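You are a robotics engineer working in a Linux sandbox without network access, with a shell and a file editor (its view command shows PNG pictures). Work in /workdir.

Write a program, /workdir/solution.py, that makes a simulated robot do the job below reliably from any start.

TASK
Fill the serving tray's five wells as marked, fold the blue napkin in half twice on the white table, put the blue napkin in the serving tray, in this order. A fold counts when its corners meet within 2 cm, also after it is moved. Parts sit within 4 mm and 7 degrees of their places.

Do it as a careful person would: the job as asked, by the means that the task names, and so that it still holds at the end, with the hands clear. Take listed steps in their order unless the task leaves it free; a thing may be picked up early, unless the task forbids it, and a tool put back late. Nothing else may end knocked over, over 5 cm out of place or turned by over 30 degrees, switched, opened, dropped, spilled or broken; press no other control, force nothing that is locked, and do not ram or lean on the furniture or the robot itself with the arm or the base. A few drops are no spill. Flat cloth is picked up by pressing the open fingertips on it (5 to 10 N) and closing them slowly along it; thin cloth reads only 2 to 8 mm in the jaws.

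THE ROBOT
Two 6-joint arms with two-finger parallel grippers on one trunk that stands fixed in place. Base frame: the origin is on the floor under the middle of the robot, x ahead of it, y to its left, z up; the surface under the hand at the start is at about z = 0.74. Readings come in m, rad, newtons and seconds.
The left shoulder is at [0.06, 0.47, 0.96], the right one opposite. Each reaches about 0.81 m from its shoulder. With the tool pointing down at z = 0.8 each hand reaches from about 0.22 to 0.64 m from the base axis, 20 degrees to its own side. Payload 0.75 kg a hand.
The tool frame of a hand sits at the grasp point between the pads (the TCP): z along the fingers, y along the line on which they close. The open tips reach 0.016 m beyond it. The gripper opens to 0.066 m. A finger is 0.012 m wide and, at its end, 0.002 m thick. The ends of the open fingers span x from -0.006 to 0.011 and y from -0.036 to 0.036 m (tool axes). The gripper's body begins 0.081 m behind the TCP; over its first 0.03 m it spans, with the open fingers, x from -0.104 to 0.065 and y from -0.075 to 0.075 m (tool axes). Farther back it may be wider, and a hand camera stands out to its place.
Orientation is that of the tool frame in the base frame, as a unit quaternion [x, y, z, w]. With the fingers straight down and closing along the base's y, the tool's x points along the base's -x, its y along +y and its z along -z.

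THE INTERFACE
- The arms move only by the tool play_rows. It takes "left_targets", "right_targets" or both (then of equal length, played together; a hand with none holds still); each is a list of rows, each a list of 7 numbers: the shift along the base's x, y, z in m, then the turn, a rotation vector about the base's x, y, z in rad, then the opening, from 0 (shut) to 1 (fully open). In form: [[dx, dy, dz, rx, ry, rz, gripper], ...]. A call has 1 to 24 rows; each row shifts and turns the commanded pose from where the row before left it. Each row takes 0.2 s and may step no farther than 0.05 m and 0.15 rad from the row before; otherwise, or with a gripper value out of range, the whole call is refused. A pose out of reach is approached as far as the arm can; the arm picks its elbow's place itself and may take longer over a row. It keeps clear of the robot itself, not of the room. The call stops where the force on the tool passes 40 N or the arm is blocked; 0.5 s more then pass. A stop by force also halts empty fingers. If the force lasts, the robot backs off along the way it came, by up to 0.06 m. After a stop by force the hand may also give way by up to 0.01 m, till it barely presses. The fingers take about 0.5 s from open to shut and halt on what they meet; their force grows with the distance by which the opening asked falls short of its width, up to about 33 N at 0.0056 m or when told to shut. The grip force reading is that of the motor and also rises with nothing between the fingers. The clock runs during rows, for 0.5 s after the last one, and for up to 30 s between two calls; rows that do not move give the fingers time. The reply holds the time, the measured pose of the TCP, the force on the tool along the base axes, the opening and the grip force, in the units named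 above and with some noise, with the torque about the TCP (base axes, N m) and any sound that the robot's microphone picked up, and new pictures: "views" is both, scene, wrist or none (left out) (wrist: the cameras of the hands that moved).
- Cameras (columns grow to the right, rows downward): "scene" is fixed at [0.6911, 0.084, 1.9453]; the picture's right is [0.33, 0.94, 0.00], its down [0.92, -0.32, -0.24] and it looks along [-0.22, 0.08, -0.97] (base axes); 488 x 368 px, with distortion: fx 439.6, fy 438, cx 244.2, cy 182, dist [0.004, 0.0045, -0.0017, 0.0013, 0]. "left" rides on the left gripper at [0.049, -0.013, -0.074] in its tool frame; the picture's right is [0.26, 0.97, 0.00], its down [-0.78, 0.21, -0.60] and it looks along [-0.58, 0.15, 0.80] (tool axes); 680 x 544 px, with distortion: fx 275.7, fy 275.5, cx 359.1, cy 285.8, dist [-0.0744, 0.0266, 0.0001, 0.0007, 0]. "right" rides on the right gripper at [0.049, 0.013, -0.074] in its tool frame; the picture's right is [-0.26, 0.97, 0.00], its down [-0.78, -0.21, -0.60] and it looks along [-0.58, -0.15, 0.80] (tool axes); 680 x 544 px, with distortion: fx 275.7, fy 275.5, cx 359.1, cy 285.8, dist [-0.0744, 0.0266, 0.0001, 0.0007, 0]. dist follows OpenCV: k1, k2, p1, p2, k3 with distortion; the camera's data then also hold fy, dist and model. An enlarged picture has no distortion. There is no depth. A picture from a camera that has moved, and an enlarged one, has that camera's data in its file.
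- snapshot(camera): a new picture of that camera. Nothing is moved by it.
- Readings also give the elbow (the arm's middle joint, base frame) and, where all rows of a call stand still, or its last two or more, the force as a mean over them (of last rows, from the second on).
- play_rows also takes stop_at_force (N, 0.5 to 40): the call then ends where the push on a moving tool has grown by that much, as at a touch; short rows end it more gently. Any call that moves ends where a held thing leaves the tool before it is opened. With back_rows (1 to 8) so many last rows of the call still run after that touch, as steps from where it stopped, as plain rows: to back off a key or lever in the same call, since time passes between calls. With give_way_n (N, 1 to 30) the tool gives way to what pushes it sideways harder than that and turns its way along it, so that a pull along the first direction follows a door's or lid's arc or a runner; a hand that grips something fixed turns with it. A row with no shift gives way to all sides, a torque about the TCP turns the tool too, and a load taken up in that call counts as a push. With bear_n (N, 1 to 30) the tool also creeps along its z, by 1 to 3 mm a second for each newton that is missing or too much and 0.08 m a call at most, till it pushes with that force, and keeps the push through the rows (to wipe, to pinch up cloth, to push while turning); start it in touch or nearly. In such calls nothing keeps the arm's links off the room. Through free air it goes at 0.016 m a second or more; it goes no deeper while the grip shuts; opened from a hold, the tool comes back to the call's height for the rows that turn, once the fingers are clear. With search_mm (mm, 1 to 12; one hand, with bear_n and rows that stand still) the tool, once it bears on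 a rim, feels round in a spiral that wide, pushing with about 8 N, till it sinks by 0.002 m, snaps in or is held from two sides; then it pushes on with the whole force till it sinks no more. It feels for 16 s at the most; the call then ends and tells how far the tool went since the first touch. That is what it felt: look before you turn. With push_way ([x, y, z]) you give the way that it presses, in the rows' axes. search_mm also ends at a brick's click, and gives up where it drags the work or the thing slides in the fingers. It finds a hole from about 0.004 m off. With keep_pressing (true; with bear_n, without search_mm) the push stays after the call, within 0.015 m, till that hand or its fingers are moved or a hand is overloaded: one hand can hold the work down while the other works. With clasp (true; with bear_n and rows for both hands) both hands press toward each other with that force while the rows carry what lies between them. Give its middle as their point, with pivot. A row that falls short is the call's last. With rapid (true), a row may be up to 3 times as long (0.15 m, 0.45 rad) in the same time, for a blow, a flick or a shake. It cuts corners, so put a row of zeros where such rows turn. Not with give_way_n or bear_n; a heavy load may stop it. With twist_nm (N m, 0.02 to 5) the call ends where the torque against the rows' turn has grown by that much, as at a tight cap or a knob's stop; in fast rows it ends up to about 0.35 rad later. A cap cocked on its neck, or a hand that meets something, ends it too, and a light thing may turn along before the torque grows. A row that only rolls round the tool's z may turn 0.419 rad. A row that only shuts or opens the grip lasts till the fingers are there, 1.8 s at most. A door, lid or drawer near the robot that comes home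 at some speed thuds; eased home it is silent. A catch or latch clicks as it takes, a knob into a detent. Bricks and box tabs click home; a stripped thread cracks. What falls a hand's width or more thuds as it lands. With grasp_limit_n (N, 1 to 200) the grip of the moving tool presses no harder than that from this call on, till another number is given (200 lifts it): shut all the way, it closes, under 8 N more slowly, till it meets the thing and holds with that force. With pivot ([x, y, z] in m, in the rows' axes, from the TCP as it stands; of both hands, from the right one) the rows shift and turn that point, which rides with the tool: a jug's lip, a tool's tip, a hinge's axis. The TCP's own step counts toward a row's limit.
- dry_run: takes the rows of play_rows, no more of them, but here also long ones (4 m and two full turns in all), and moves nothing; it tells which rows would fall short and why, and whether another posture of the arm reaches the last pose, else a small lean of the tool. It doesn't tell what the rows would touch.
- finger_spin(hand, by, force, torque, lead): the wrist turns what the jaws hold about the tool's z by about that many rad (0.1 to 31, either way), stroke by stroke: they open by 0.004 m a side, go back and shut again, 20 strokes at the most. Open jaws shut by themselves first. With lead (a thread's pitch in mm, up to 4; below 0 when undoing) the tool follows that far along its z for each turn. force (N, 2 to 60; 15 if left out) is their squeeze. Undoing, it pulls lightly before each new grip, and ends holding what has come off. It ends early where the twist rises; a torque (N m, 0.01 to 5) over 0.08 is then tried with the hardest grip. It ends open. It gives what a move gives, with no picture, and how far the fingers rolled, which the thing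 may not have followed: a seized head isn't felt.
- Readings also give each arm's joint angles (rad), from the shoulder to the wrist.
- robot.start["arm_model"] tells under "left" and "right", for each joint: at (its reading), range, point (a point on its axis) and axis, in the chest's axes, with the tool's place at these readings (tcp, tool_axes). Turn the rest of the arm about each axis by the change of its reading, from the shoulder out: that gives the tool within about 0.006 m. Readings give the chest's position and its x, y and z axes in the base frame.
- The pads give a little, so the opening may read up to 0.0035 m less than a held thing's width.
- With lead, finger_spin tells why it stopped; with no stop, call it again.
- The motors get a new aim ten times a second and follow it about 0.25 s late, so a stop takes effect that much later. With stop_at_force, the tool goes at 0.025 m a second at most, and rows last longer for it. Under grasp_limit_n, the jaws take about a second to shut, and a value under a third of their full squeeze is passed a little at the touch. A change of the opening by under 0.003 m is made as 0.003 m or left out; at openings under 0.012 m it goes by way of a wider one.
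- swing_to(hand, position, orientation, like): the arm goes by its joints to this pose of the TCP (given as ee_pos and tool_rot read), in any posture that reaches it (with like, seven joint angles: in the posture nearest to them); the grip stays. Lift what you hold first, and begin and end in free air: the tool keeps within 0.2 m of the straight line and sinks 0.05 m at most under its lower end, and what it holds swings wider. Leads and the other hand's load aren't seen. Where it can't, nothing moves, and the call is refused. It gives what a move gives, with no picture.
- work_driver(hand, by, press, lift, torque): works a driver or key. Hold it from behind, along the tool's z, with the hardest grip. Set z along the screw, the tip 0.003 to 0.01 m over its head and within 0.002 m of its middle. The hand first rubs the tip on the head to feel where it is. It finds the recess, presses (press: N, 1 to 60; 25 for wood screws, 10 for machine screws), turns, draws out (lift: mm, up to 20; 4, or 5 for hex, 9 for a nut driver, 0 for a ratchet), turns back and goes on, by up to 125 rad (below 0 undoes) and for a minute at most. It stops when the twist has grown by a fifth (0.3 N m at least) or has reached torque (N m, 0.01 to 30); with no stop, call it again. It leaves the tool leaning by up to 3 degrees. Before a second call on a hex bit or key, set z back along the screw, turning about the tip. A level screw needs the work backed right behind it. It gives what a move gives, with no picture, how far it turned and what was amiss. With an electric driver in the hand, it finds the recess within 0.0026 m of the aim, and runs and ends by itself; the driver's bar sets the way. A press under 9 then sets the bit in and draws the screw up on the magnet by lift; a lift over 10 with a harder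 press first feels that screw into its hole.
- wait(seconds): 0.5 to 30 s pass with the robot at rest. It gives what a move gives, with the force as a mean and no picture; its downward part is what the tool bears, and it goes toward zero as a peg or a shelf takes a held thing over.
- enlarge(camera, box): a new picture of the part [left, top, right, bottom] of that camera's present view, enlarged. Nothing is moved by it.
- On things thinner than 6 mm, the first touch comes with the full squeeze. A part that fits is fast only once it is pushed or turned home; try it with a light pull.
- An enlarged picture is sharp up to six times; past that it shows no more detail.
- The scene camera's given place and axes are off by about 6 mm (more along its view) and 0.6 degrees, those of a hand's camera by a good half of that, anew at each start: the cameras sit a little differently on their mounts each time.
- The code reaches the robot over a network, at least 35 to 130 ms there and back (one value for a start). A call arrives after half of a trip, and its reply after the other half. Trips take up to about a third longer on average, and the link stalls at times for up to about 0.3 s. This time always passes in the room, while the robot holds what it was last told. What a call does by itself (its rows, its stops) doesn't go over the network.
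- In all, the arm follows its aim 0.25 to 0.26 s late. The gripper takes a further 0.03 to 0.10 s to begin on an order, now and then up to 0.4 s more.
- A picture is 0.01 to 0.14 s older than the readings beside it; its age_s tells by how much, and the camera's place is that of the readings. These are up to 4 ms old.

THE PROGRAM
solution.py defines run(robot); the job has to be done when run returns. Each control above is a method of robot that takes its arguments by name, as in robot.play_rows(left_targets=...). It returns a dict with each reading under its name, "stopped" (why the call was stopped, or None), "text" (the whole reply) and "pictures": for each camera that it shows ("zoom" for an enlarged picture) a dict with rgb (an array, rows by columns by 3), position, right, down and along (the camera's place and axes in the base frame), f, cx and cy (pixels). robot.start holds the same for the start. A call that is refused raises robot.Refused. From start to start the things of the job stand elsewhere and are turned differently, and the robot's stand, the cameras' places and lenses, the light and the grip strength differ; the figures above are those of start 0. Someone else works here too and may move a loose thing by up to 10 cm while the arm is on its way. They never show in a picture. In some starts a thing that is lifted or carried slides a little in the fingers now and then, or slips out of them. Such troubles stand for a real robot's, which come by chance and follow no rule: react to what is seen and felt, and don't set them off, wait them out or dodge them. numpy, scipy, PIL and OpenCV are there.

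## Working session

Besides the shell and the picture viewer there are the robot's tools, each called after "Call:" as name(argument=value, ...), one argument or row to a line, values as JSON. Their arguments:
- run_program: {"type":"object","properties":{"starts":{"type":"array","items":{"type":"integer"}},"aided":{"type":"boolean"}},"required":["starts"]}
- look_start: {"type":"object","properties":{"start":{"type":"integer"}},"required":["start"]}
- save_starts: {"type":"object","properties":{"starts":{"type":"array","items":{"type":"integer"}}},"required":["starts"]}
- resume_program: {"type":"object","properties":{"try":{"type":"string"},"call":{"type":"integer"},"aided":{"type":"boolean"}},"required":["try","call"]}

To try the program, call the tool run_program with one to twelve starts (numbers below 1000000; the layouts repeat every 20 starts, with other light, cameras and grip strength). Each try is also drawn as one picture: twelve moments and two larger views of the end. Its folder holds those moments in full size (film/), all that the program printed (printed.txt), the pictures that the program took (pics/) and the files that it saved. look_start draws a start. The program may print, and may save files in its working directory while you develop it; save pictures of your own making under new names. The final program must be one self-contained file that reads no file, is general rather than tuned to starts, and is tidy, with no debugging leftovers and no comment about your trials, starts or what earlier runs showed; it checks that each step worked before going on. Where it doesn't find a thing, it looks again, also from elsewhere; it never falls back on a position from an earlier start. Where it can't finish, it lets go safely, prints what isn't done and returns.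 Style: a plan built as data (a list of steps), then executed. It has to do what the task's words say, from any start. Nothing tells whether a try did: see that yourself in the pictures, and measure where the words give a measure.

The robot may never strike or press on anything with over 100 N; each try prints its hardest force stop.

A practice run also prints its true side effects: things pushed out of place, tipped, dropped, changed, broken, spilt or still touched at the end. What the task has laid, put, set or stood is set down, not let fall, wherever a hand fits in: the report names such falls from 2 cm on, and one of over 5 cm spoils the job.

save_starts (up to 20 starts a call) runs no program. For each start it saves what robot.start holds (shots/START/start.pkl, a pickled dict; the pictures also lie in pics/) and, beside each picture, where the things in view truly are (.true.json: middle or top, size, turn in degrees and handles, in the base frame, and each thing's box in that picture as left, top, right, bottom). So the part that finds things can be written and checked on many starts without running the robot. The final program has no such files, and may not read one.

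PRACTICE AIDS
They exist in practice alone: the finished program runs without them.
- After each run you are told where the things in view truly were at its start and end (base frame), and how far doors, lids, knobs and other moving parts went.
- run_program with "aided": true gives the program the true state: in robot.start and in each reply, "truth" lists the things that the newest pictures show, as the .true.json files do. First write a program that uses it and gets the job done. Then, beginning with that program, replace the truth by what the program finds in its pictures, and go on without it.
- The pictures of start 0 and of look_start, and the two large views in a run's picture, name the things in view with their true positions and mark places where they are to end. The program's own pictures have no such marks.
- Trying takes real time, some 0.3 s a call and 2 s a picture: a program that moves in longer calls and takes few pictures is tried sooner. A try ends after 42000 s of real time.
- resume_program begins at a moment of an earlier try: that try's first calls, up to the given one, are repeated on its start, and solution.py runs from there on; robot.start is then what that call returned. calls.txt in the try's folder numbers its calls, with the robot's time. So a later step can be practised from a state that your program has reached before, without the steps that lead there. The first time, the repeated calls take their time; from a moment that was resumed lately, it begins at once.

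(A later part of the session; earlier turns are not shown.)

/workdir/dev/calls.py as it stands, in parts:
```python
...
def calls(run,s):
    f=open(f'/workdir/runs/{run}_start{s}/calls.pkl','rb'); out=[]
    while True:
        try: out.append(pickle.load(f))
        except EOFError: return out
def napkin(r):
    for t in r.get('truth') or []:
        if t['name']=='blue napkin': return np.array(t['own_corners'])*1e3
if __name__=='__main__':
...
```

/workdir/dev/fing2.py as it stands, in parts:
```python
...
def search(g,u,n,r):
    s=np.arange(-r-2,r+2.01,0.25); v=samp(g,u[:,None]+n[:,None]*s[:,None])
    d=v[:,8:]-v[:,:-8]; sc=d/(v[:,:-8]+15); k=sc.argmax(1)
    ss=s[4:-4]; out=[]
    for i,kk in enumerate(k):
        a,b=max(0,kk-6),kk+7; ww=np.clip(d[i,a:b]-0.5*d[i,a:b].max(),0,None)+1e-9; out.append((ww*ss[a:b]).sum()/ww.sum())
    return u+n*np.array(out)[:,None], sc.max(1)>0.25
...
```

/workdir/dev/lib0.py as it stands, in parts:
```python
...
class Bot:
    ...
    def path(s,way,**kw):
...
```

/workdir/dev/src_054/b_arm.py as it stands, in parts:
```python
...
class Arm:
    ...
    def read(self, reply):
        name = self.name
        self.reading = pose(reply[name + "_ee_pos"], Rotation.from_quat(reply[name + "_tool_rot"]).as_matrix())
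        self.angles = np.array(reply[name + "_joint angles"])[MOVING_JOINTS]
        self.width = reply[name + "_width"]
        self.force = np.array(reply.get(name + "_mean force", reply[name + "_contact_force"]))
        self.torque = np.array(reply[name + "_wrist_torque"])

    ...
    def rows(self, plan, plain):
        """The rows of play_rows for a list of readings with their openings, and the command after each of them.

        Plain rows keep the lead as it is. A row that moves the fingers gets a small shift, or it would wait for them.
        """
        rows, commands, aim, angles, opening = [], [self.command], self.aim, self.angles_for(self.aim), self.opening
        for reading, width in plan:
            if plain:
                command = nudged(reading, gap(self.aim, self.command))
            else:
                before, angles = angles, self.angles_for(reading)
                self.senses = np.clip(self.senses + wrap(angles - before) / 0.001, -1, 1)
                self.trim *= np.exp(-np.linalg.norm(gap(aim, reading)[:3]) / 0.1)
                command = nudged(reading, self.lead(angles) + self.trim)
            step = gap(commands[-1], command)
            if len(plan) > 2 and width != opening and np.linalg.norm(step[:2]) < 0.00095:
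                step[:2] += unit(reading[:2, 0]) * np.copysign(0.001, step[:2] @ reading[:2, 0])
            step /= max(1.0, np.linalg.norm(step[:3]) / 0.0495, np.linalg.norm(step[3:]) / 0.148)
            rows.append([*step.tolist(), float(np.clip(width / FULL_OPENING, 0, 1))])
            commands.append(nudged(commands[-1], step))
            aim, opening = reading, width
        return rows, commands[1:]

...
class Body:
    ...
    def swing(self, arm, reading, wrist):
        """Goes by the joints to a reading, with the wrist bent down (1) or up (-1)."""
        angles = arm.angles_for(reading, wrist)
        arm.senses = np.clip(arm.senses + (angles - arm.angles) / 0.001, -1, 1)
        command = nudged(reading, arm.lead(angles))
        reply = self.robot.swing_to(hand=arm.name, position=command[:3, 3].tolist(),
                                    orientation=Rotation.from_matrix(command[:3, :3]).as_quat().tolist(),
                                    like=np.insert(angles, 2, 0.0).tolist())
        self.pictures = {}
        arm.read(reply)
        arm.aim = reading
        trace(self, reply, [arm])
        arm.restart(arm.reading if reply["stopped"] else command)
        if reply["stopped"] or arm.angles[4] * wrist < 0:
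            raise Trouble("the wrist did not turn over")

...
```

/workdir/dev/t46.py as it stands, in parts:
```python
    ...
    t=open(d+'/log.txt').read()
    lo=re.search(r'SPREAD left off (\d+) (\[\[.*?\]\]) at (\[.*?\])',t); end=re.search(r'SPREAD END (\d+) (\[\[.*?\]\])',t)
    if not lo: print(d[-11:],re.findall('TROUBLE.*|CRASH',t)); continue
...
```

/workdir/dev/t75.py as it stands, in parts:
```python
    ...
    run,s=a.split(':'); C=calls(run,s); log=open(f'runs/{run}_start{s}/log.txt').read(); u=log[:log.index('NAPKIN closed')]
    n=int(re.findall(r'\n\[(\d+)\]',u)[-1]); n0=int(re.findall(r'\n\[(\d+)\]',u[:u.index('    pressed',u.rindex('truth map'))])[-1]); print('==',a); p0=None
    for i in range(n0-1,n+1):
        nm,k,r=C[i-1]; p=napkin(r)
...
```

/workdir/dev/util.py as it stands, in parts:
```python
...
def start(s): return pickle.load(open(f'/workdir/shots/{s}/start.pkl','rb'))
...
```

```bash
cd /workdir && cat > dev/t80.py <<'EOF'
"""cloth statistics over runs: layer offsets at each stage"""
import re,glob,sys
import numpy as np
np.set_printoptions(precision=1,suppress=True,linewidth=220)
R=[]
for run in sys.argv[1:]:
  for d in sorted(glob.glob(f'/workdir/runs/{run}_start*'),key=lambda x:int(x.split('start')[-1])):
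    try: t=open(d+'/log.txt').read()
    except OSError: continue
    g=lambda tag:(lambda m:np.array(eval(m[-1][1]),float) if m else None)(re.findall(r'SPREAD %s (\d+) (\[\[.*?\]\])'%tag,t))
    h=re.findall(r'NAPKIN hanging (\[\[.*?\]\])',t)
    if not h or g('left off') is None: continue
    R.append((d[-12:].split('/')[-1],np.array(eval(h[-1]),float),g('fold1'),g('left off'),g('END')))
sp=lambda c:np.linalg.norm(c[:,None]-c,axis=2).max()
print(len(R))
P=lambda n,a:print(n.ljust(22),*[np.percentile(np.array(a),q,axis=0) for q in (5,25,50,75,95)])
P('hang z',[r[1][:,2]-740 for r in R]); P('hang c0-c3,c1-c2',[np.r_[r[1][0]-r[1][3],r[1][1]-r[1][2]] for r in R])
P('fold1 c0-c3,c1-c2',[np.r_[(r[2][0]-r[2][3])[:2],(r[2][1]-r[2][2])[:2]] for r in R])
P('rest c0,c3',[np.r_[r[3][0,:2],r[3][3,:2]] for r in R]); P('rest spread',[sp(r[3]) for r in R])
E=[r for r in R if r[4] is not None]
P('end c0,c3',[np.r_[r[4][0,:2],r[4][3,:2]] for r in E]); P('end-rest',[np.r_[(r[4]-r[3])[0,:2],(r[4]-r[3])[3,:2]] for r in E]); P('end spread',[sp(r[4]) for r in E])
print('rest>20',sum(sp(r[3])>20 for r in R),'of',len(R),'end>20',sum(sp(r[4])>20 for r in E),'of',len(E))
for r in R:
    if sp(r[3])>19 or (r[4] is not None and sp(r[4])>18): print(r[0],'f1',(r[2][0]-r[2][3])[:2],(r[2][1]-r[2][2])[:2],'rest',r[3][0,:2],r[3][3,:2],round(sp(r[3])),'end',*(() if r[4] is None else (r[4][0,:2],r[4][3,:2],round(sp(r[4])))))
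EOF
python3 dev/t80.py 044 045 046 047 049 050 051 052 053 054 056; diff <(cat dev/src_047/f_fold.py) src/f_fold.py | grep -c '^[<>]'
```

```text
72
hang z                 [14.6 12.  16.  23. ] [17. 14. 18. 26.] [18. 16. 19. 29.] [20. 17. 20. 31.] [22.  19.5 23.  33. ]
hang c0-c3,c1-c2       [-31.4   5.  -14.  -22.    5.   -5. ] [-22.5   6.8 -12.  -15.2   7.   -4. ] [-11.5   7.  -10.  -10.5   7.   -3. ] [-8.8  8.  -9.  -6.   8.  -3. ] [-4.5 11.9 -6.  -1.   9.  -2. ]
fold1 c0-c3,c1-c2      [ 9.1  2.6 -2.   2. ] [11.  4.  0.  4.] [13.  4.  2.  4.] [14.  5.  2.  6.] [20.  6.  2.  6.]
rest c0,c3             [ -3.  -35.  -13.  -38.4] [  1.8 -24.2  -8.2 -28. ] [  4.   -9.   -7.  -11.5] [ 8.  -5.8 -4.  -7.8] [10.  -0.1 -1.  -1. ]
rest spread            10.379576509617653 13.038404810405298 17.377766093083984 30.795747045221326 44.38915709480672
end c0,c3              [ -9.   -8.   -7.  -12.7] [-6.5 -4.  -5.5 -3.8] [ 2.  -0.5  0.   2. ] [9.5 4.8 5.  3. ] [15.  11.8  8.9 10.9]
end-rest               [-17.9  -4.   -3.   -0.9] [-13.5   3.2   0.2   6. ] [-4.   7.   3.5 10. ] [ 1.8 13.5  9.  14. ] [ 7.8 15.9 12.9 18.9]
end spread             10.101908665385317 12.113923384129354 13.99995444569357 14.988521239777565 28.943309385069057
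rest>20 28 of 72 end>20 4 of 22
044_start60 f1 [20.  5.] [2. 4.] rest [  8. -35.] [ -7. -40.] 42 end
044_start61 f1 [12.  4.] [0. 6.] rest [  4. -28.] [ -5. -29.] 31 end
044_start62 f1 [14.  5.] [2. 4.] rest [  0. -32.] [ -8. -33.] 36 end
044_start63 f1 [16.  2.] [0. 2.] rest [  7. -39.] [ -4. -43.] 44 end
044_start64 f1 [12.  5.] [2. 6.] rest [ -1. -32.] [ -8. -31.] 35 end
044_start65 f1 [15.  4.] [2. 4.] rest [  4. -35.] [ -7. -37.] 41 end
044_start67 f1 [12.  5.] [0. 4.] rest [  4. -27.] [ -6. -28.] 31 end
044_start68 f1 [11.  4.] [0. 6.] rest [  2. -46.] [ -6. -48.] 50 end
044_start70 f1 [8. 5.] [0. 4.] rest [  3. -25.] [ -7. -27.] 30 end
044_start71 f1 [10.  6.] [2. 6.] rest [  2. -27.] [-10. -29.] 33 end
044_start74 f1 [13.  4.] [2. 4.] rest [  6. -33.] [ -4. -36.] 38 end
044_start77 f1 [14.  4.] [2. 4.] rest [  5. -32.] [ -7. -35.] 38 end
045_start61 f1 [12.  5.] [-2.  6.] rest [  6. -25.] [ -8. -29.] 32 end
045_start62 f1 [16.  5.] [2. 6.] rest [  1. -35.] [-12. -40.] 45 end
045_start65 f1 [10.  5.] [0. 4.] rest [  0. -13.] [ -9. -17.] 21 end
045_start68 f1 [12.  4.] [0. 4.] rest [ -3. -29.] [-15. -31.] 36 end
045_start70 f1 [10.  6.] [2. 6.] rest [ 10. -27.] [ -3. -36.] 38 end
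045_start71 f1 [10.  4.] [2. 6.] rest [  2. -19.] [ -5. -21.] 25 end
045_start77 f1 [19.  6.] [2. 6.] rest [ 10. -24.] [ -5. -32.] 35 end
046_start60 f1 [13.  6.] [2. 4.] rest [-3. -8.] [-12. -12.] 19 end
046_start61 f1 [12.  4.] [0. 4.] rest [  2. -24.] [ -8. -27.] 30 end
046_start63 f1 [15.  4.] [0. 2.] rest [  3. -16.] [ -9. -19.] 23 end
046_start64 f1 [12.  4.] [0. 6.] rest [  5. -23.] [ -3. -28.] 30 end
046_start68 f1 [10.  6.] [2. 6.] rest [-32.  83.] [-32.  51.] 92 end
046_start71 f1 [14.  6.] [2. 4.] rest [  3. -14.] [ -9. -15.] 20 end
046_start77 f1 [20. -3.] [-8. -4.] rest [ 8. -9.] [ -4. -21.] 23 end
047_start68 f1 [12.  4.] [0. 4.] rest [ -3. -11.] [-13. -13.] 19 end
047_start71 f1 [14.  4.] [2. 2.] rest [  8. -12.] [ -8. -15.] 19 end
054_start125 f1 [13.  5.] [2. 6.] rest [  7. -15.] [ -5. -19.] 23 end [-8. -3.] [8. 2.] 17
054_start147 f1 [ 2. 10.] [ 2. 12.] rest [-16. -28.] [ -7. -37.] 49 end
056_start205 f1 [20.  4.] [0. 4.] rest [ 11. -11.] [ -3. -11.] 17 end [15.  5.] [-6.  3.] 21
056_start206 f1 [ 6. 13.] [10. 12.] rest [  5. -32.] [ -8. -29.] 39 end [  1. -23.] [-11. -23.] 34
056_start208 f1 [12.  4.] [0. 2.] rest [  8. -17.] [ -4. -20.] 21 end [16.  5.] [ -7. -13.] 29
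056_start209 f1 [14.  4.] [0. 4.] rest [5. 1.] [-5. -1.] 10 end [15. 15.] [ 3. 15.] 23
69
```

```bash
cd /workdir && cat > dev/t81.py <<'EOF'
"""transport: top corners relative to the lower ones, in the napkin's own frame, through the towing"""
import re,glob,sys; sys.path.insert(0,'dev')
from calls import *
np.set_printoptions(precision=1,suppress=True,linewidth=220)
def rel(r):
    t=next((t for t in r.get('truth') or [] if t['name']=='blue napkin'),None)
    if t is None: return None
    c=np.array(t['own_corners'])[:,:2]@[1,1j]*1e3; m=np.array(t['centre'])[:2]@[1,1j]*1e3; b=c[1:3].mean()
    u=(b-m)/abs(b-m)/np.exp(-0.25j*np.pi); z=(c-b)/u
    return np.array([z[0].real,z[0].imag,z[3].real,z[3].imag,abs(c[:,None]-c).max(),np.degrees(np.angle(u))])
rows=[]
for run in sys.argv[1:]:
  for d in sorted(glob.glob(f'/workdir/runs/{run}_start*'),key=lambda x:int(x.split('start')[-1])):
    try: t=open(d+'/log.txt').read()
    except OSError: continue
    if 'SPREAD END' not in t or 'SPREAD before carry' not in t: continue
    s=d.split('start')[-1]; C=calls(run,s); job=re.search(r'JOB (.*)',t)
    first=int(re.search(r'\n\[(\d+)\]',t).group(1))-1 if job else 0
    def at(pos):
        n=int(re.findall(r'\n\[(\d+)\]',t[:pos])[-1])-first
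        if job: n+=next(i for i,(nm,k,r) in enumerate(C) if nm in('play_rows','swing_to'))
        return next(x for x in (rel(C[i][2]) for i in range(n-1,len(C))) if x is not None)
    try: st=[at(t.rindex('SPREAD before carry'))]+[at(m.start()) for m in re.finditer('SPREAD towing',t)][:4]+[at(t.rindex('SPREAD END'))]
    except (StopIteration,IndexError): continue
    w=re.findall(r'closed left.*WIDTH (\S+)',t)[-1]; rows.append(np.r_[st[0],st[-1]])
    I=lambda a:' '.join('%3d'%round(v) for v in a)
    print(run,s.rjust(3),'rest',I(st[0][:5]),'| q1',I((st[1]-st[0])[[1,3]]),'q2',I((st[2]-st[0])[[1,3]]),'| shift',I((st[-1]-st[0])[:4]),'| end',I(st[-1][:5]),'yaw',I([st[0][5],st[-1][5]]),'w',w,*([job.group(1).split("'V': ")[1][:-1]] if job else []))
a=np.array(rows); print(len(a),'rest',a[:,:5].mean(0),a[:,:5].std(0),'\nshift',(a[:,6:10]-a[:,:4]).mean(0),(a[:,6:10]-a[:,:4]).std(0),'\nend',a[:,6:11].mean(0),a[:,6:11].std(0),'fail',(a[:,10]>20).sum())
EOF
diff dev/src_047/g_carry.py src/g_carry.py | grep '^[<>]' | cut -c1-170; grep -l "SPREAD END" runs/*/log.txt | cut -d_ -f1 | sort | uniq -c; python3 dev/t81.py 054 056
```

```text
< SPINE_HOLD, TOWED_LENGTH = 0.04, 0.135
> SPINE_HOLD, TOWED_LENGTH = 0.034, 0.135
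< def lay_in_tray(body, tray, weave):
> def lay_in_tray(body, tray):
<         square = see_square(body, weave, 0.0); spread("before carry", weave.frame)
>         square = see_square(body, 0.0); spread("before carry")
<         ahead = -weave.frame[:3, 1]
<         anchor = square.border(frame[:3, 3], ahead, 0.03) - (V["spine"] + 0.005 * attempt) * ahead
<         hold = nip(anchor, ahead, min(FULL_OPENING, V["spine"] + 0.018 + 0.003 * attempt), astride(arm, anchor, heading(ahead) - np.pi / 2, 0).tool, V["tilt"], V["lag"]
>         ahead = frame[:3, 1]
>         anchor = square.border(frame[:3, 3], ahead, 0.03) - (SPINE_HOLD + 0.005 * attempt) * ahead
>         hold = nip(anchor, ahead, min(FULL_OPENING, SPINE_HOLD + 0.018 + 0.003 * attempt), astride(arm, anchor, heading(ahead) - np.pi / 2, 0).tool, 0.157, 0.005)
<     frames = towing(start, bay_frame(tray) @ pose(Y * ((anchor - frame[:3, 3]) @ ahead + V["more"])))
>     frames = towing(start, bay_frame(tray) @ pose(Y * ((anchor - frame[:3, 3]) @ ahead + 0.012)))
< def check_tray(body, tray, weave):
> def check_tray(body, tray):
<     square = see_square(body, weave, FLOOR_TOP); spread("END", weave.frame)
>     square = see_square(body, FLOOR_TOP); spread("END")
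<             Step("lay the napkin in the tray", lay_in_tray, (weave,)),
<             Step("check the filled tray", check_tray, (weave,))]
< 
< 
< def stand_down(body):
<     """Sets down what the hands hold, lets go, and takes them away."""
<     holders = {arm: 0.0 for arm in body.arms.values() if arm.opening == 0 and arm.width > THINNEST_HOLD}
<     for _ in range(3 if holders else 0):
<         body.grip(holders, rows=24, bear_n=2, push_way=DOWN)
<     for arm in holders:
<         body.grip({arm: min(FULL_OPENING, arm.width + 0.02)}, rows=4)
<         body.move({arm: raised(arm.tool, 0.1)}, step=0.02)
>             Step("lay the napkin in the tray", lay_in_tray, ()),
>             Step("check the filled tray", check_tray, ())]
      9 runs/033
      9 runs/036
     11 runs/039
     11 runs/043
     10 runs/054
     12 runs/056
054 122 rest   1  -7  -5  -8  11 | q1   4   0 q2   4  -1 | shift   2   9   0  -1 | end   3   3  -5  -8  14 yaw  10   6 w 9.0
054 123 rest   9  -3  -4  -5  13 | q1   2   3 q2   3   3 | shift  -4  12  -3  10 | end   5   9  -7   5  12 yaw  10  17 w 10.5
054 125 rest   5 -16  -8 -18  22 | q1   4   5 q2   5   5 | shift   3  19   0  16 | end   8   3  -8  -2  16 yaw  15 -13 w 10.4
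054 127 rest   3  -3  -7  -4   9 | q1  -1   1 q2   2   4 | shift   5   6   4   7 | end   7   3  -3   3  10 yaw   8  -5 w 10.2
054 130 rest   7  -9  -3  -9  13 | q1   4   2 q2   5   4 | shift   1  13  -2  10 | end   8   4  -5   0  14 yaw  20 -12 w 10.9
054 131 rest   7  -5  -5  -6  12 | q1   3   2 q2   7   5 | shift   0  13  -1  11 | end   6   7  -6   6  12 yaw  19  -1 w 10.6
054 133 rest  10  -2  -1  -3  11 | q1   1   1 q2   3   3 | shift  -2   8  -1   7 | end   8   6  -2   4  11 yaw  12   6 w 10.9
054 134 rest   2  -8  -7  -8  13 | q1   3   3 q2  10  10 | shift  -1  13  -3  11 | end   1   4 -10   3  11 yaw  16  14 w 10.5
054 136 rest   6  -9  -5 -10  13 | q1   2   2 q2   3   3 | shift  -2  11  -3  10 | end   4   2  -8   1  12 yaw  21   7 w 11.0
054 154 rest   8  -2  -2  -3  10 | q1  -1   1 q2   4   5 | shift   1   7   2   9 | end   9   6   0   6  12 yaw   5   8 w 10.6
056 200 rest   6 -11  -6 -10  14 | q1   5   4 q2   7   5 | shift  -1  12   0  12 | end   4   1  -7   3  11 yaw  17  -2 w 10.9
056 201 rest   8  -3  -2  -5  11 | q1   2   2 q2   1   1 | shift   1   7   1   7 | end   9   4  -1   2  11 yaw   6 -10 w 10.7
056 202 rest   9 -12  -2 -12  17 | q1   5   5 q2   6   6 | shift   2  17  -1  15 | end  10   5  -3   3  13 yaw  21   0 w 11.2
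056 203 rest   3  -2  -8  -4  11 | q1   4   4 q2   3   4 | shift   5  13   6  14 | end   8  11  -2   9  14 yaw   8  10 w 7.6
056 204 rest   8  -9  -8  -9  16 | q1   3   2 q2   7   6 | shift   3  14   3  12 | end  11   4  -4   2  15 yaw  14  -5 w 11.0
056 205 rest   8 -13  -6 -10  16 | q1   5   2 q2   5   2 | shift   5  21  -1  11 | end  13   8  -6   1  21 yaw  19 -15 w 10.3
056 206 rest  -2 -32 -14 -26  38 | q1   3   1 q2   2   1 | shift   2   9   2   3 | end   0 -23 -12 -23  34 yaw   9   2 w 9.8
056 207 rest   6  -6  -9  -7  14 | q1   2   2 q2   6   6 | shift   1   9   2   9 | end   6   3  -7   1  13 yaw   4  -6 w 10.9
056 208 rest   5 -18  -6 -19  21 | q1  12   2 q2  13   1 | shift  10  24   1   6 | end  15   6  -6 -13  29 yaw  15  -6 w 8.8
056 209 rest   5   0  -5   0  10 | q1   4   3 q2   8   6 | shift   7  16   6  15 | end  13  16   1  15  21 yaw  15  -7 w 6.9
056 210 rest  -2  -6 -11  -5  14 | q1   5   5 q2   7   6 | shift   3  15   4  15 | end   1   9  -8  10  14 yaw  23  -9 w 8.4
056 211 rest   6  -4  -4  -5  10 | q1   1   1 q2   3   2 | shift   1   7   3   9 | end   7   3  -1   3   9 yaw  12  -4 w 10.9
22 rest [ 5.3 -8.3 -5.8 -8.5 14.5] [3.2 6.9 3.1 5.8 6.1] 
shift [ 1.9 12.5  0.9  9.9] [3.2 4.6 2.6 4. ] 
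end [ 7.2  4.3 -4.9  1.4 15. ] [3.9 6.9 3.2 7.6 6. ] fail 4
```

```bash
cd /workdir && cat > dev/t82.py <<'EOF'
import re,glob,sys
for run in sys.argv[1:]:
  for d in sorted(glob.glob(f'/workdir/runs/{run}_start*'),key=lambda x:int(x.split('start')[-1])):
    try: t=open(d+'/log.txt').read()
    except OSError: continue
    if 'SPREAD END' not in t: continue
    u=t[t.rindex('SPREAD before carry'):]
    g=lambda p:re.search(p,u).group(1)
    print(d[-3:],'top',g(r'top (\S+)'),'stack',g(r'stack (.*?\] .*?\] \S{1,4})'),'pressed',g(r'pressed left (.*)'),'closed',g(r'closed left (.*)'),'F',re.findall(r'F(\[.*?\])',u)[1:3],re.findall(r' w(\S+)',u)[3:8])
EOF
python3 dev/t82.py 054 056 | sed 's/  */ /g'
```

```text
122 top 0.769 stack [476, -5] [188, 185] 9.46 pressed [-0.7 0.2 1.7] [ 0.1 0.4 -0. ] closed [3.3 0.3 2.2] [-0.3 -0.3 -0. ] WIDTH 9.0 F ['[-8. 8. 3.]', '[-7. 7. 6.]'] ['9.0', '8.0', '8.0', '8.0', '8.0']
123 top 0.767 stack [464, -16] [188, 183] 10.8 pressed [1.2 0.9 1.6] [-0. 0.1 -0. ] closed [5.1 2.7 2.6] [-0.2 -0.5 0.1] WIDTH 10.5 F ['[-8. 7. 2.]', '[-4. 4. 6.]'] ['10.5', '9.0', '9.0', '9.0', '8.8']
125 top 0.763 stack [445, -10] [187, 186] 10.7 pressed [ 2.9 -2.7 2.9] [-0.3 -0.9 -0.3] closed [3.4 0.6 3.5] [-0.1 -0.5 -0. ] WIDTH 10.4 F ['[-8. 9. 3.]', '[-0. 1. 6.]'] ['10.4', '10.0', '10.0', '10.0', '10.0']
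127 top 0.769 stack [473, 2] [186, 186] 7.72 pressed [ 2.2 -2.3 2.4] [-0.1 -0.3 -0.1] closed [3.2 0.9 3.5] [-0. -0.3 -0.4] WIDTH 10.2 F ['[-8. 9. 2.]', '[0. 0. 6.]'] ['10.2', '10.0', '10.0', '10.0', '10.0']
130 top 0.764 stack [440, -21] [187, 183] 17.4 pressed [-3. 3.5 3.3] [1.1 0.7 0.1] closed [0.5 3.6 5.5] [0.7 0.2 0.1] WIDTH 10.9 F ['[0. 0. 4.]', '[-3. 4. 6.]'] ['10.9', '10.9', '10.9', '10.9', '10.6']
131 top 0.765 stack [432, -15] [187, 178] 18.8 pressed [-2.3 2.4 1.2] [ 0.7 0.3 -0.2] closed [-0.5 3.8 2.9] [ 0.6 0.4 -0.3] WIDTH 10.6 F ['[ 1. -1. 3.]', '[-1. 2. 6.]'] ['10.6', '10.4', '8.6', '8.6', '8.6']
133 top 0.765 stack [459, 3] [188, 180] 13.9 pressed [ 1.7 -1.2 1.9] [-0.1 -0.1 0.1] closed [2.7 1.2 2.8] [-0.1 -0.3 -0.1] WIDTH 10.9 F ['[-5. 6. 2.]', '[-1. 2. 6.]'] ['10.9', '10.9', '10.9', '10.9', '10.9']
134 top 0.766 stack [459, -2] [187, 181] 14.7 pressed [-1.2 0.1 2.5] [0.3 0.1 0. ] closed [1.2 2.5 3.5] [ 0.2 0.2 -0. ] WIDTH 10.5 F ['[-2. 1. 2.]', '[-1. 2. 6.]'] ['10.5', '8.6', '8.6', '8.6', '8.6']
136 top 0.767 stack [450, -8] [188, 181] 19.3 pressed [-0.2 0.5 1.8] [ 0.4 -0. 0.2] closed [1.4 1.9 3.1] [0.4 0.1 0.1] WIDTH 11.0 F ['[-5. 4. 2.]', '[-2. 3. 6.]'] ['11.0', '10.3', '10.3', '10.3', '10.3']
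154 top 0.767 stack [438, 6] [188, 180] 6.56 pressed [-0.7 1.6 1.9] [0.3 0.2 0. ] closed [4.1 1.5 3. ] [-0.1 -0.3 0.1] WIDTH 10.6 F ['[-8. 7. 2.]', '[-7. 8. 6.]'] ['10.6', '10.3', '10.3', '10.3', '10.3']
200 top 0.764 stack [441, -12] [186, 179] 15.7 pressed [-0.4 -2.8 1.8] [-0.3 -0.2 -0.2] closed [2.6 2.8 2.7] [ 0.1 -0.3 -0.1] WIDTH 10.9 F ['[-4. 6. 2.]', '[-0. 1. 6.]'] ['10.9', '10.9', '10.5', '10.9', '10.9']
201 top 0.766 stack [439, -8] [189, 185] 6.70 pressed [ 0.9 -0.6 1.6] [-0. -0.1 0.1] closed [4.3 2. 2.7] [-0.4 -0.4 -0.2] WIDTH 10.7 F ['[-9. 9. 3.]', '[-5. 6. 6.]'] ['10.7', '10.4', '10.4', '10.4', '10.4']
202 top 0.761 stack [466, -22] [187, 180] 19.9 pressed [-0.6 -0.1 0.9] [-0. 0.6 -0.1] closed [6.9 3.7 2. ] [-0.1 0.1 0.2] WIDTH 11.2 F ['[-7. 7. 2.]', '[-7. 6. 6.]'] ['11.2', '10.4', '10.1', '10.4', '10.4']
203 top 0.77 stack [471, -23] [191, 185] 8.74 pressed [-0.7 1.4 1.4] [0.2 0.2 0.3] closed [5.6 1.3 3.8] [-0.6 -0.6 0.2] WIDTH 7.6 F ['[-8. 7. 3.]', '[-7. 7. 6.]'] ['7.6', '5.6', '5.6', '5.6', '5.6']
204 top 0.763 stack [427, 17] [188, 183] 14.2 pressed [ 0.7 -2.2 2. ] [-0.5 0. -0.2] closed [3.2 1.7 2.3] [-0.4 0.2 -0.3] WIDTH 11.0 F ['[-7. 9. 2.]', '[-3. 3. 6.]'] ['11.0', '10.7', '10.7', '10.7', '10.5']
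205 top 0.766 stack [440, -16] [189, 185] 16.6 pressed [-0.7 0.4 2.7] [0.2 0.1 0.2] closed [1.8 2.1 3.8] [0.2 0. 0.1] WIDTH 10.3 F ['[-3. 2. 3.]', '[-3. 3. 6.]'] ['10.3', '10.1', '10.1', '10.1', '10.1']
206 top 0.763 stack [446, -49] [188, 192] 3.09 pressed [-1.8 0.8 4. ] [ 0.2 0.7 -0.1] closed [2.6 0.4 5.4] [-0.2 -0.2 0.4] WIDTH 9.8 F ['[-8. 8. 2.]', '[-7. 8. 6.]'] ['9.8', '9.5', '9.4', '9.4', '9.4']
207 top 0.765 stack [448, -14] [188, 185] 3.44 pressed [-2.9 2.8 2.3] [ 0.6 0.7 -0.1] closed [1.4 3.5 3.6] [ 0.1 0.2 -0.3] WIDTH 10.9 F ['[-2. 3. 2.]', '[-7. 7. 6.]'] ['10.9', '10.6', '10.2', '10.2', '10.6']
208 top 0.765 stack [446, -18] [187, 187] 11.3 pressed [-0.6 0.4 2.7] [ 0.3 -0.1 -0.1] closed [4. 0.6 4.5] [-0.3 -0.5 -0. ] WIDTH 8.8 F ['[-7. 8. 2.]', '[-7. 8. 6.]'] ['8.8', '8.0', '8.0', '8.0', '8.4']
209 top 0.765 stack [454, -6] [187, 189] 14.6 pressed [ 1.8 -2. 3. ] [-0.3 -0.4 0.1] closed [ 4.4 -0.9 6.9] [-0.5 -0.6 0.2] WIDTH 6.9 F ['[-7. 8. 3.]', '[-1. 2. 6.]'] ['6.9', '5.3', '5.3', '5.2', '5.5']
210 top 0.765 stack [444, -3] [189, 182] 22.6 pressed [ 0.9 -0.4 3. ] [0.1 0.1 0.3] closed [ 2.9 -0.4 4.7] [-0.2 -0.2 0.3] WIDTH 8.4 F ['[-7. 8. 3.]', '[-3. 4. 6.]'] ['8.4', '7.8', '7.6', '7.6', '7.8']
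211 top 0.766 stack [451, -8] [188, 183] 12.3 pressed [-0. -1.2 3.7] [ 0.1 -0.2 0.2] closed [2.3 2.6 4.5] [ 0.2 -0.3 -0.3] WIDTH 10.9 F ['[-4. 5. 3.]', '[-1. 1. 6.]'] ['10.9', '10.6', '10.6', '10.6', '10.6']
```

```bash
cd /workdir && cat > dev/t83.py <<'EOF'
"""fold 1: layer offsets against where the pinches truly landed (in the napkin's frame)"""
import re,glob,sys
import numpy as np
np.set_printoptions(precision=1,suppress=True,linewidth=220)
R=[];N=[]
for run in sys.argv[1:]:
  for d in sorted(glob.glob(f'/workdir/runs/{run}_start*'),key=lambda x:int(x.split('start')[-1])):
    try: t=open(d+'/log.txt').read()
    except OSError: continue
    if 'NAPKIN hanging' not in t or 'SPREAD fold1' not in t: continue
    u=t[:t.index('NAPKIN hanging')]; u=u[u.rindex('truth map'):]
    F=lambda s:np.array(s.split(),float)
    cl={a:np.r_[F(p),F(q),float(w)] for a,p,q,w in re.findall(r'closed (left|right) \[(.*?)\] \[(.*?)\] WIDTH (\S+)',u)}
    m=re.findall(r'NAPKIN closed (\[\[.*?\]\]).*d13 (.*)',u)[-1]; dd=F(m[1]); c0=np.array(eval(m[0]),float)
    yaw=np.angle((c0[0]+c0[3]-c0[1]-c0[2])[:2]@[1,1j])-np.pi/2
    rot=lambda v:np.r_[v[0]*np.cos(yaw)+v[1]*np.sin(yaw),-v[0]*np.sin(yaw)+v[1]*np.cos(yaw),v[2:]]
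    c=np.array(eval(re.search(r'SPREAD fold1 \d+ (\[\[.*?\]\])',t).group(1)))
    h=np.array(eval(re.search(r'NAPKIN hanging (\[\[.*?\]\])',t).group(1)))
    R.append(np.r_[rot(cl['left'])[[0,1,2,6]],rot(cl['right'])[[0,1,2,6]],dd[:2],(c[0]-c[3])[:2],(c[1]-c[2])[:2],h[3,2]-h[0,2],np.degrees(yaw),c0[:,0].mean()]); N.append(d[-12:].split('/')[-1])
R=np.array(R); names='Lx Ly Lz Lw Rx Ry Rz Rw d03 d12 lx ly rx ry hz yaw X'.split()
bad=(R[:,8:10].min(1)<315)|(abs(R[:,13]-4)>4)
print(len(R),*names); print('mean',R[~bad].mean(0)); print('sd  ',R[~bad].std(0))
for n,r in zip(np.array(N)[bad],R[bad]): print(n,r)
print('corr lx',dict(zip(names,np.corrcoef(R[~bad].T)[10].round(2).tolist())))
print('Ly sorted',np.sort(R[~bad,1])[:14]); print('Ry sorted',np.sort(R[~bad,5])[-14:])
for n,r in sorted(zip(np.array(N)[~bad],R[~bad]),key=lambda x:-x[1][10])[:10]: print(n,r)
EOF
python3 dev/t83.py 038 039 040 041 042 043 044 045 046 047 049 050 051 052 053 054 056
```

```text
108 Lx Ly Lz Lw Rx Ry Rz Rw d03 d12 lx ly rx ry hz yaw X
mean [  0.3   0.2   2.6   2.2   0.9   0.6   2.3   2.4 321.  322.   13.3   4.6   1.    4.4   9.8  -0.1 466.9]
sd   [ 1.3  2.1  0.9  0.7  1.4  2.2  1.2  0.8  1.2  1.   3.   1.3  1.3  1.4  5.   5.1 25.9]
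043_start61 [  2.1  -3.7   3.1   2.2  -1.   -0.2   2.6   2.7 325.  287.    3.   17.   12.   18.    6.  -10.1 477.8]
046_start68 [ -0.8  -4.1   1.2   3.5   2.2  -1.9   0.    2.  297.  320.   10.    6.    2.    6.    1.   -8.9 426.8]
046_start77 [ -0.2   1.3   2.6   2.1  -1.1   2.3   2.2   3.7 322.  310.   20.   -3.   -8.   -4.   11.    0.9 488. ]
054_start147 [ -1.3  -4.1   1.9   2.2   1.5   1.5   1.    1.9 296.  323.    2.   10.    2.   12.   -6.   -4.3 482.8]
056_start206 [  0.4   0.2   3.3   2.5   0.2   0.1   3.4   4.7 323.  301.    6.   13.   10.   12.    1.    4.7 455. ]
corr lx {'Lx': -0.27, 'Ly': 0.26, 'Lz': -0.08, 'Lw': 0.09, 'Rx': -0.01, 'Ry': 0.21, 'Rz': 0.19, 'Rw': 0.18, 'd03': 0.15, 'd12': 0.11, 'lx': 1.0, 'ly': -0.5, 'rx': 0.12, 'ry': -0.41, 'hz': 0.35, 'yaw': 0.19, 'X': -0.12}
Ly sorted [-5.7 -4.3 -4.2 -4.2 -3.9 -3.8 -3.4 -3.4 -3.1 -3.1 -2.9 -2.7 -2.6 -2.6]
Ry sorted [3.3 3.3 3.3 3.3 3.4 3.5 3.6 3.6 3.6 3.8 3.8 3.9 4.  4.1]
039_start46 [  0.9   2.3   2.8   2.1   0.8   2.    3.1   2.7 321.  322.   22.    3.    0.    4.    9.    6.2 454.8]
043_start77 [  0.2   3.1   2.2   1.8  -1.    1.6   2.1   1.8 321.  322.   21.    5.    2.    4.   11.   -0.1 487.2]
044_start60 [ -1.1   0.7   1.4   2.    1.1   0.1   0.4   2.  323.  322.   20.    5.    2.    4.   11.    0.1 440.8]
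045_start64 [ -0.9   0.3   2.7   1.9   0.6   1.5   2.4   4.2 321.  322.   20.    3.    2.    4.   13.    9.1 471.8]
056_start205 [  1.8   0.7   2.9   4.   -0.5  -0.9   2.8   4.  322.  320.   20.    4.    0.    4.   10.   -0.8 477.5]
056_start207 [ -2.3  -0.6   3.8   2.3   1.1   2.9   4.7   2.3 322.  323.   20.    1.    0.    2.   11.   -2.3 477.2]
043_start65 [  0.1   1.5   3.1   1.8  -0.2  -0.9   2.8   4.8 322.  322.   19.    5.    0.    6.   10.   -0.2 475.5]
045_start77 [  0.    1.6   2.6   2.1   0.8   0.6   2.3   1.8 320.  323.   19.    6.    2.    6.   10.    0.1 487.2]
038_start9 [ -1.1  -0.1   3.3   3.1  -0.6   3.5   2.2   3.1 324.  322.   18.    1.    2.    2.   11.   -4.4 457. ]
043_start67 [ -0.6  -0.    3.2   1.8   2.7   3.3   3.2   2.3 322.  323.   17.    2.    0.    4.   11.   -2.3 478.2]
```

```bash
cd /workdir && cat > dev/t84.py <<'EOF'
import re,glob,sys
import numpy as np
np.set_printoptions(precision=1,suppress=True,linewidth=220)
R=[];N=[]
for run in sys.argv[1:]:
  for d in sorted(glob.glob(f'/workdir/runs/{run}_start*'),key=lambda x:int(x.split('start')[-1])):
    try: t=open(d+'/log.txt').read()
    except OSError: continue
    if 'NAPKIN hanging' not in t or 'SPREAD fold1' not in t or 'AT shut' not in t: continue
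    F=lambda s:np.array(s.split(),float)
    u=t[:t.index('NAPKIN laid')]; last=[l for l in u.split('\n') if l.startswith('[')][-1]
    L=re.search(r'l \[(.*?)\] e\[(.*?)\] F\[(.*?)\] w(\S+) \| r \[(.*?)\] e\[(.*?)\] F\[(.*?)\] w(\S+)',last)
    c=np.array(eval(re.search(r'SPREAD fold1 \d+ (\[\[.*?\]\])',t).group(1)))
    if abs(c[1,1]-c[2,1]-4)>4: continue
    k=np.array(eval(re.search(r'NAPKIN laid (\[\[.*?\]\])',t).group(1))); h=np.array(eval(re.search(r'NAPKIN hanging (\[\[.*?\]\])',t).group(1)))
    sh=np.array(eval(re.search(r'AT shut.*?goal (\[\[.*?\]\])',t).group(1))); m=re.search(r'SPREAD left off \d+ (\[\[.*?\]\])',t); lo=np.array(eval(m.group(1))) if m else sh
    R.append(np.r_[int(d.split('start')[-1])%20,1e3*float(re.search(r'left_y (\S+)',t).group(1)),(c[0]-c[3])[0],(k[0]-k[3])[0],(sh[0]-sh[3])[0],(lo[0]-lo[3])[0],(h[0]-h[3])[[0,2]],h[0,2]-740,F(L.group(1))-[0,0,740],F(L.group(2)),float(L.group(4)),F(L.group(5))-F(L.group(1))]); N.append(d[-12:].split('/')[-1])
R=np.array(R); names='lay left_y lx laid shut rest hx hz h0 x y z ex ey ez w dx dy dz'.split()
print(len(R),*names); print('mean',R.mean(0)); print('sd',R.std(0))
for k in (2,4,5): print('corr',names[k],dict(zip(names,np.corrcoef(R.T)[k].round(2).tolist())))
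for l in range(20): print(l,R[R[:,0]==l][:,2].astype(int),end='; ')
print()
for n,r in sorted(zip(N,R),key=lambda x:-x[1][2])[:9]: print(n,r)
EOF
python3 dev/t84.py 039 040 041 042 043 044 045 046 047 049 050 051 052 053 054 056
```

```text
92 lay left_y lx laid shut rest hx hz h0 x y z ex ey ez w dx dy dz
mean [   7.1   29.5   13.4   12.8   10.6   10.7  -15.1  -10.2   18.3  353.1   32.8   19.8   -0.2   -0.4   -0.6    1.9    7.3 -319.4    4.7]
sd [ 5.2 15.4  2.9  2.8  2.4  2.4  9.3  2.2  3.2 10.7 21.1  1.3  0.9  1.   1.2  0.2  1.6  1.9  1.7]
corr lx {'lay': -0.11, 'left_y': -0.35, 'lx': 1.0, 'laid': 0.95, 'shut': 0.87, 'rest': 0.64, 'hx': -0.01, 'hz': -0.44, 'h0': 0.08, 'x': 0.12, 'y': -0.4, 'z': -0.54, 'ex': -0.21, 'ey': 0.36, 'ez': -0.56, 'w': -0.21, 'dx': 0.18, 'dy': -0.22, 'dz': 0.43}
corr shut {'lay': -0.18, 'left_y': -0.35, 'lx': 0.87, 'laid': 0.83, 'shut': 1.0, 'rest': 0.61, 'hx': -0.1, 'hz': -0.45, 'h0': 0.04, 'x': 0.01, 'y': -0.4, 'z': -0.47, 'ex': -0.27, 'ey': 0.25, 'ez': -0.48, 'w': -0.2, 'dx': 0.19, 'dy': -0.12, 'dz': 0.44}
corr rest {'lay': -0.09, 'left_y': -0.08, 'lx': 0.64, 'laid': 0.65, 'shut': 0.61, 'rest': 1.0, 'hx': 0.12, 'hz': -0.46, 'h0': -0.11, 'x': 0.11, 'y': -0.17, 'z': -0.24, 'ex': -0.2, 'ey': 0.09, 'ez': -0.25, 'w': -0.16, 'dx': 0.16, 'dy': -0.03, 'dz': 0.24}
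0 [15 13 20 11 13 13 17 14]; 1 [15 12 12 12 11 11]; 2 [12 14 16 14 14 13 11]; 3 [16 15 16 15 15 17 15 13]; 4 [13 12 12 20 12 11 17]; 5 [19 15 10 13 16 13 20]; 6 [22]; 7 [12 17 12 14 12 12 11 20]; 8 [12 11 12 10 12 12]; 9 [12 14]; 10 [14  6  8 10 11  8 13 11]; 11 [10 10 10 14 14 12 12]; 12 []; 13 [13]; 14 [12 16 13 13 15 14 10 14]; 15 []; 16 [12]; 17 [15 21 14 19 13]; 18 [15]; 19 [10]; 
039_start46 [   6.    35.    22.    21.    16.    15.   -11.    -9.    19.   350.5   18.1   18.    -0.9    0.9   -2.2    2.1    6.1 -320.2    6.8]
043_start77 [  17.    15.    21.    20.    15.    11.    -8.   -11.    19.   366.3   14.2   18.2   -1.     0.7   -2.2    1.8    7.7 -320.     5.2]
044_start60 [   0.    25.    20.    16.    15.    15.    -8.   -11.    17.   358.6   37.9   18.9    0.1    1.    -1.7    2.     7.9 -314.9    4.9]
045_start64 [   4.    20.    20.    21.    17.    14.   -30.   -13.    18.   338.4   25.    19.6   -1.    -0.    -1.2    1.9   10.1 -323.     5.9]
056_start205 [   5.    45.    20.    17.    14.    14.    -8.   -10.    20.   354.1   47.9   19.    -0.1    0.2   -1.4    2.     7.5 -320.6    6. ]
056_start207 [   7.    30.    20.    20.    15.    14.   -29.   -11.    20.   352.5   26.1   19.    -1.4   -0.1   -1.6    1.7    9.6 -321.3    4.7]
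043_start65 [   5.    45.    19.    18.    14.    14.   -14.   -10.    17.   379.1   48.8   17.7    0.8    1.7   -2.6    1.8    6.2 -321.5    6.1]
045_start77 [  17.    30.    19.    19.    13.    15.    -8.   -10.    21.   368.1   29.8   19.8   -0.2    0.8   -0.6    2.1    8.2 -321.2    4.6]
043_start67 [   7.    30.    17.    15.    12.    12.   -15.   -11.    17.   359.8   28.2   21.3    1.7   -0.6    0.6    1.8    7.1 -321.3    3.7]
```

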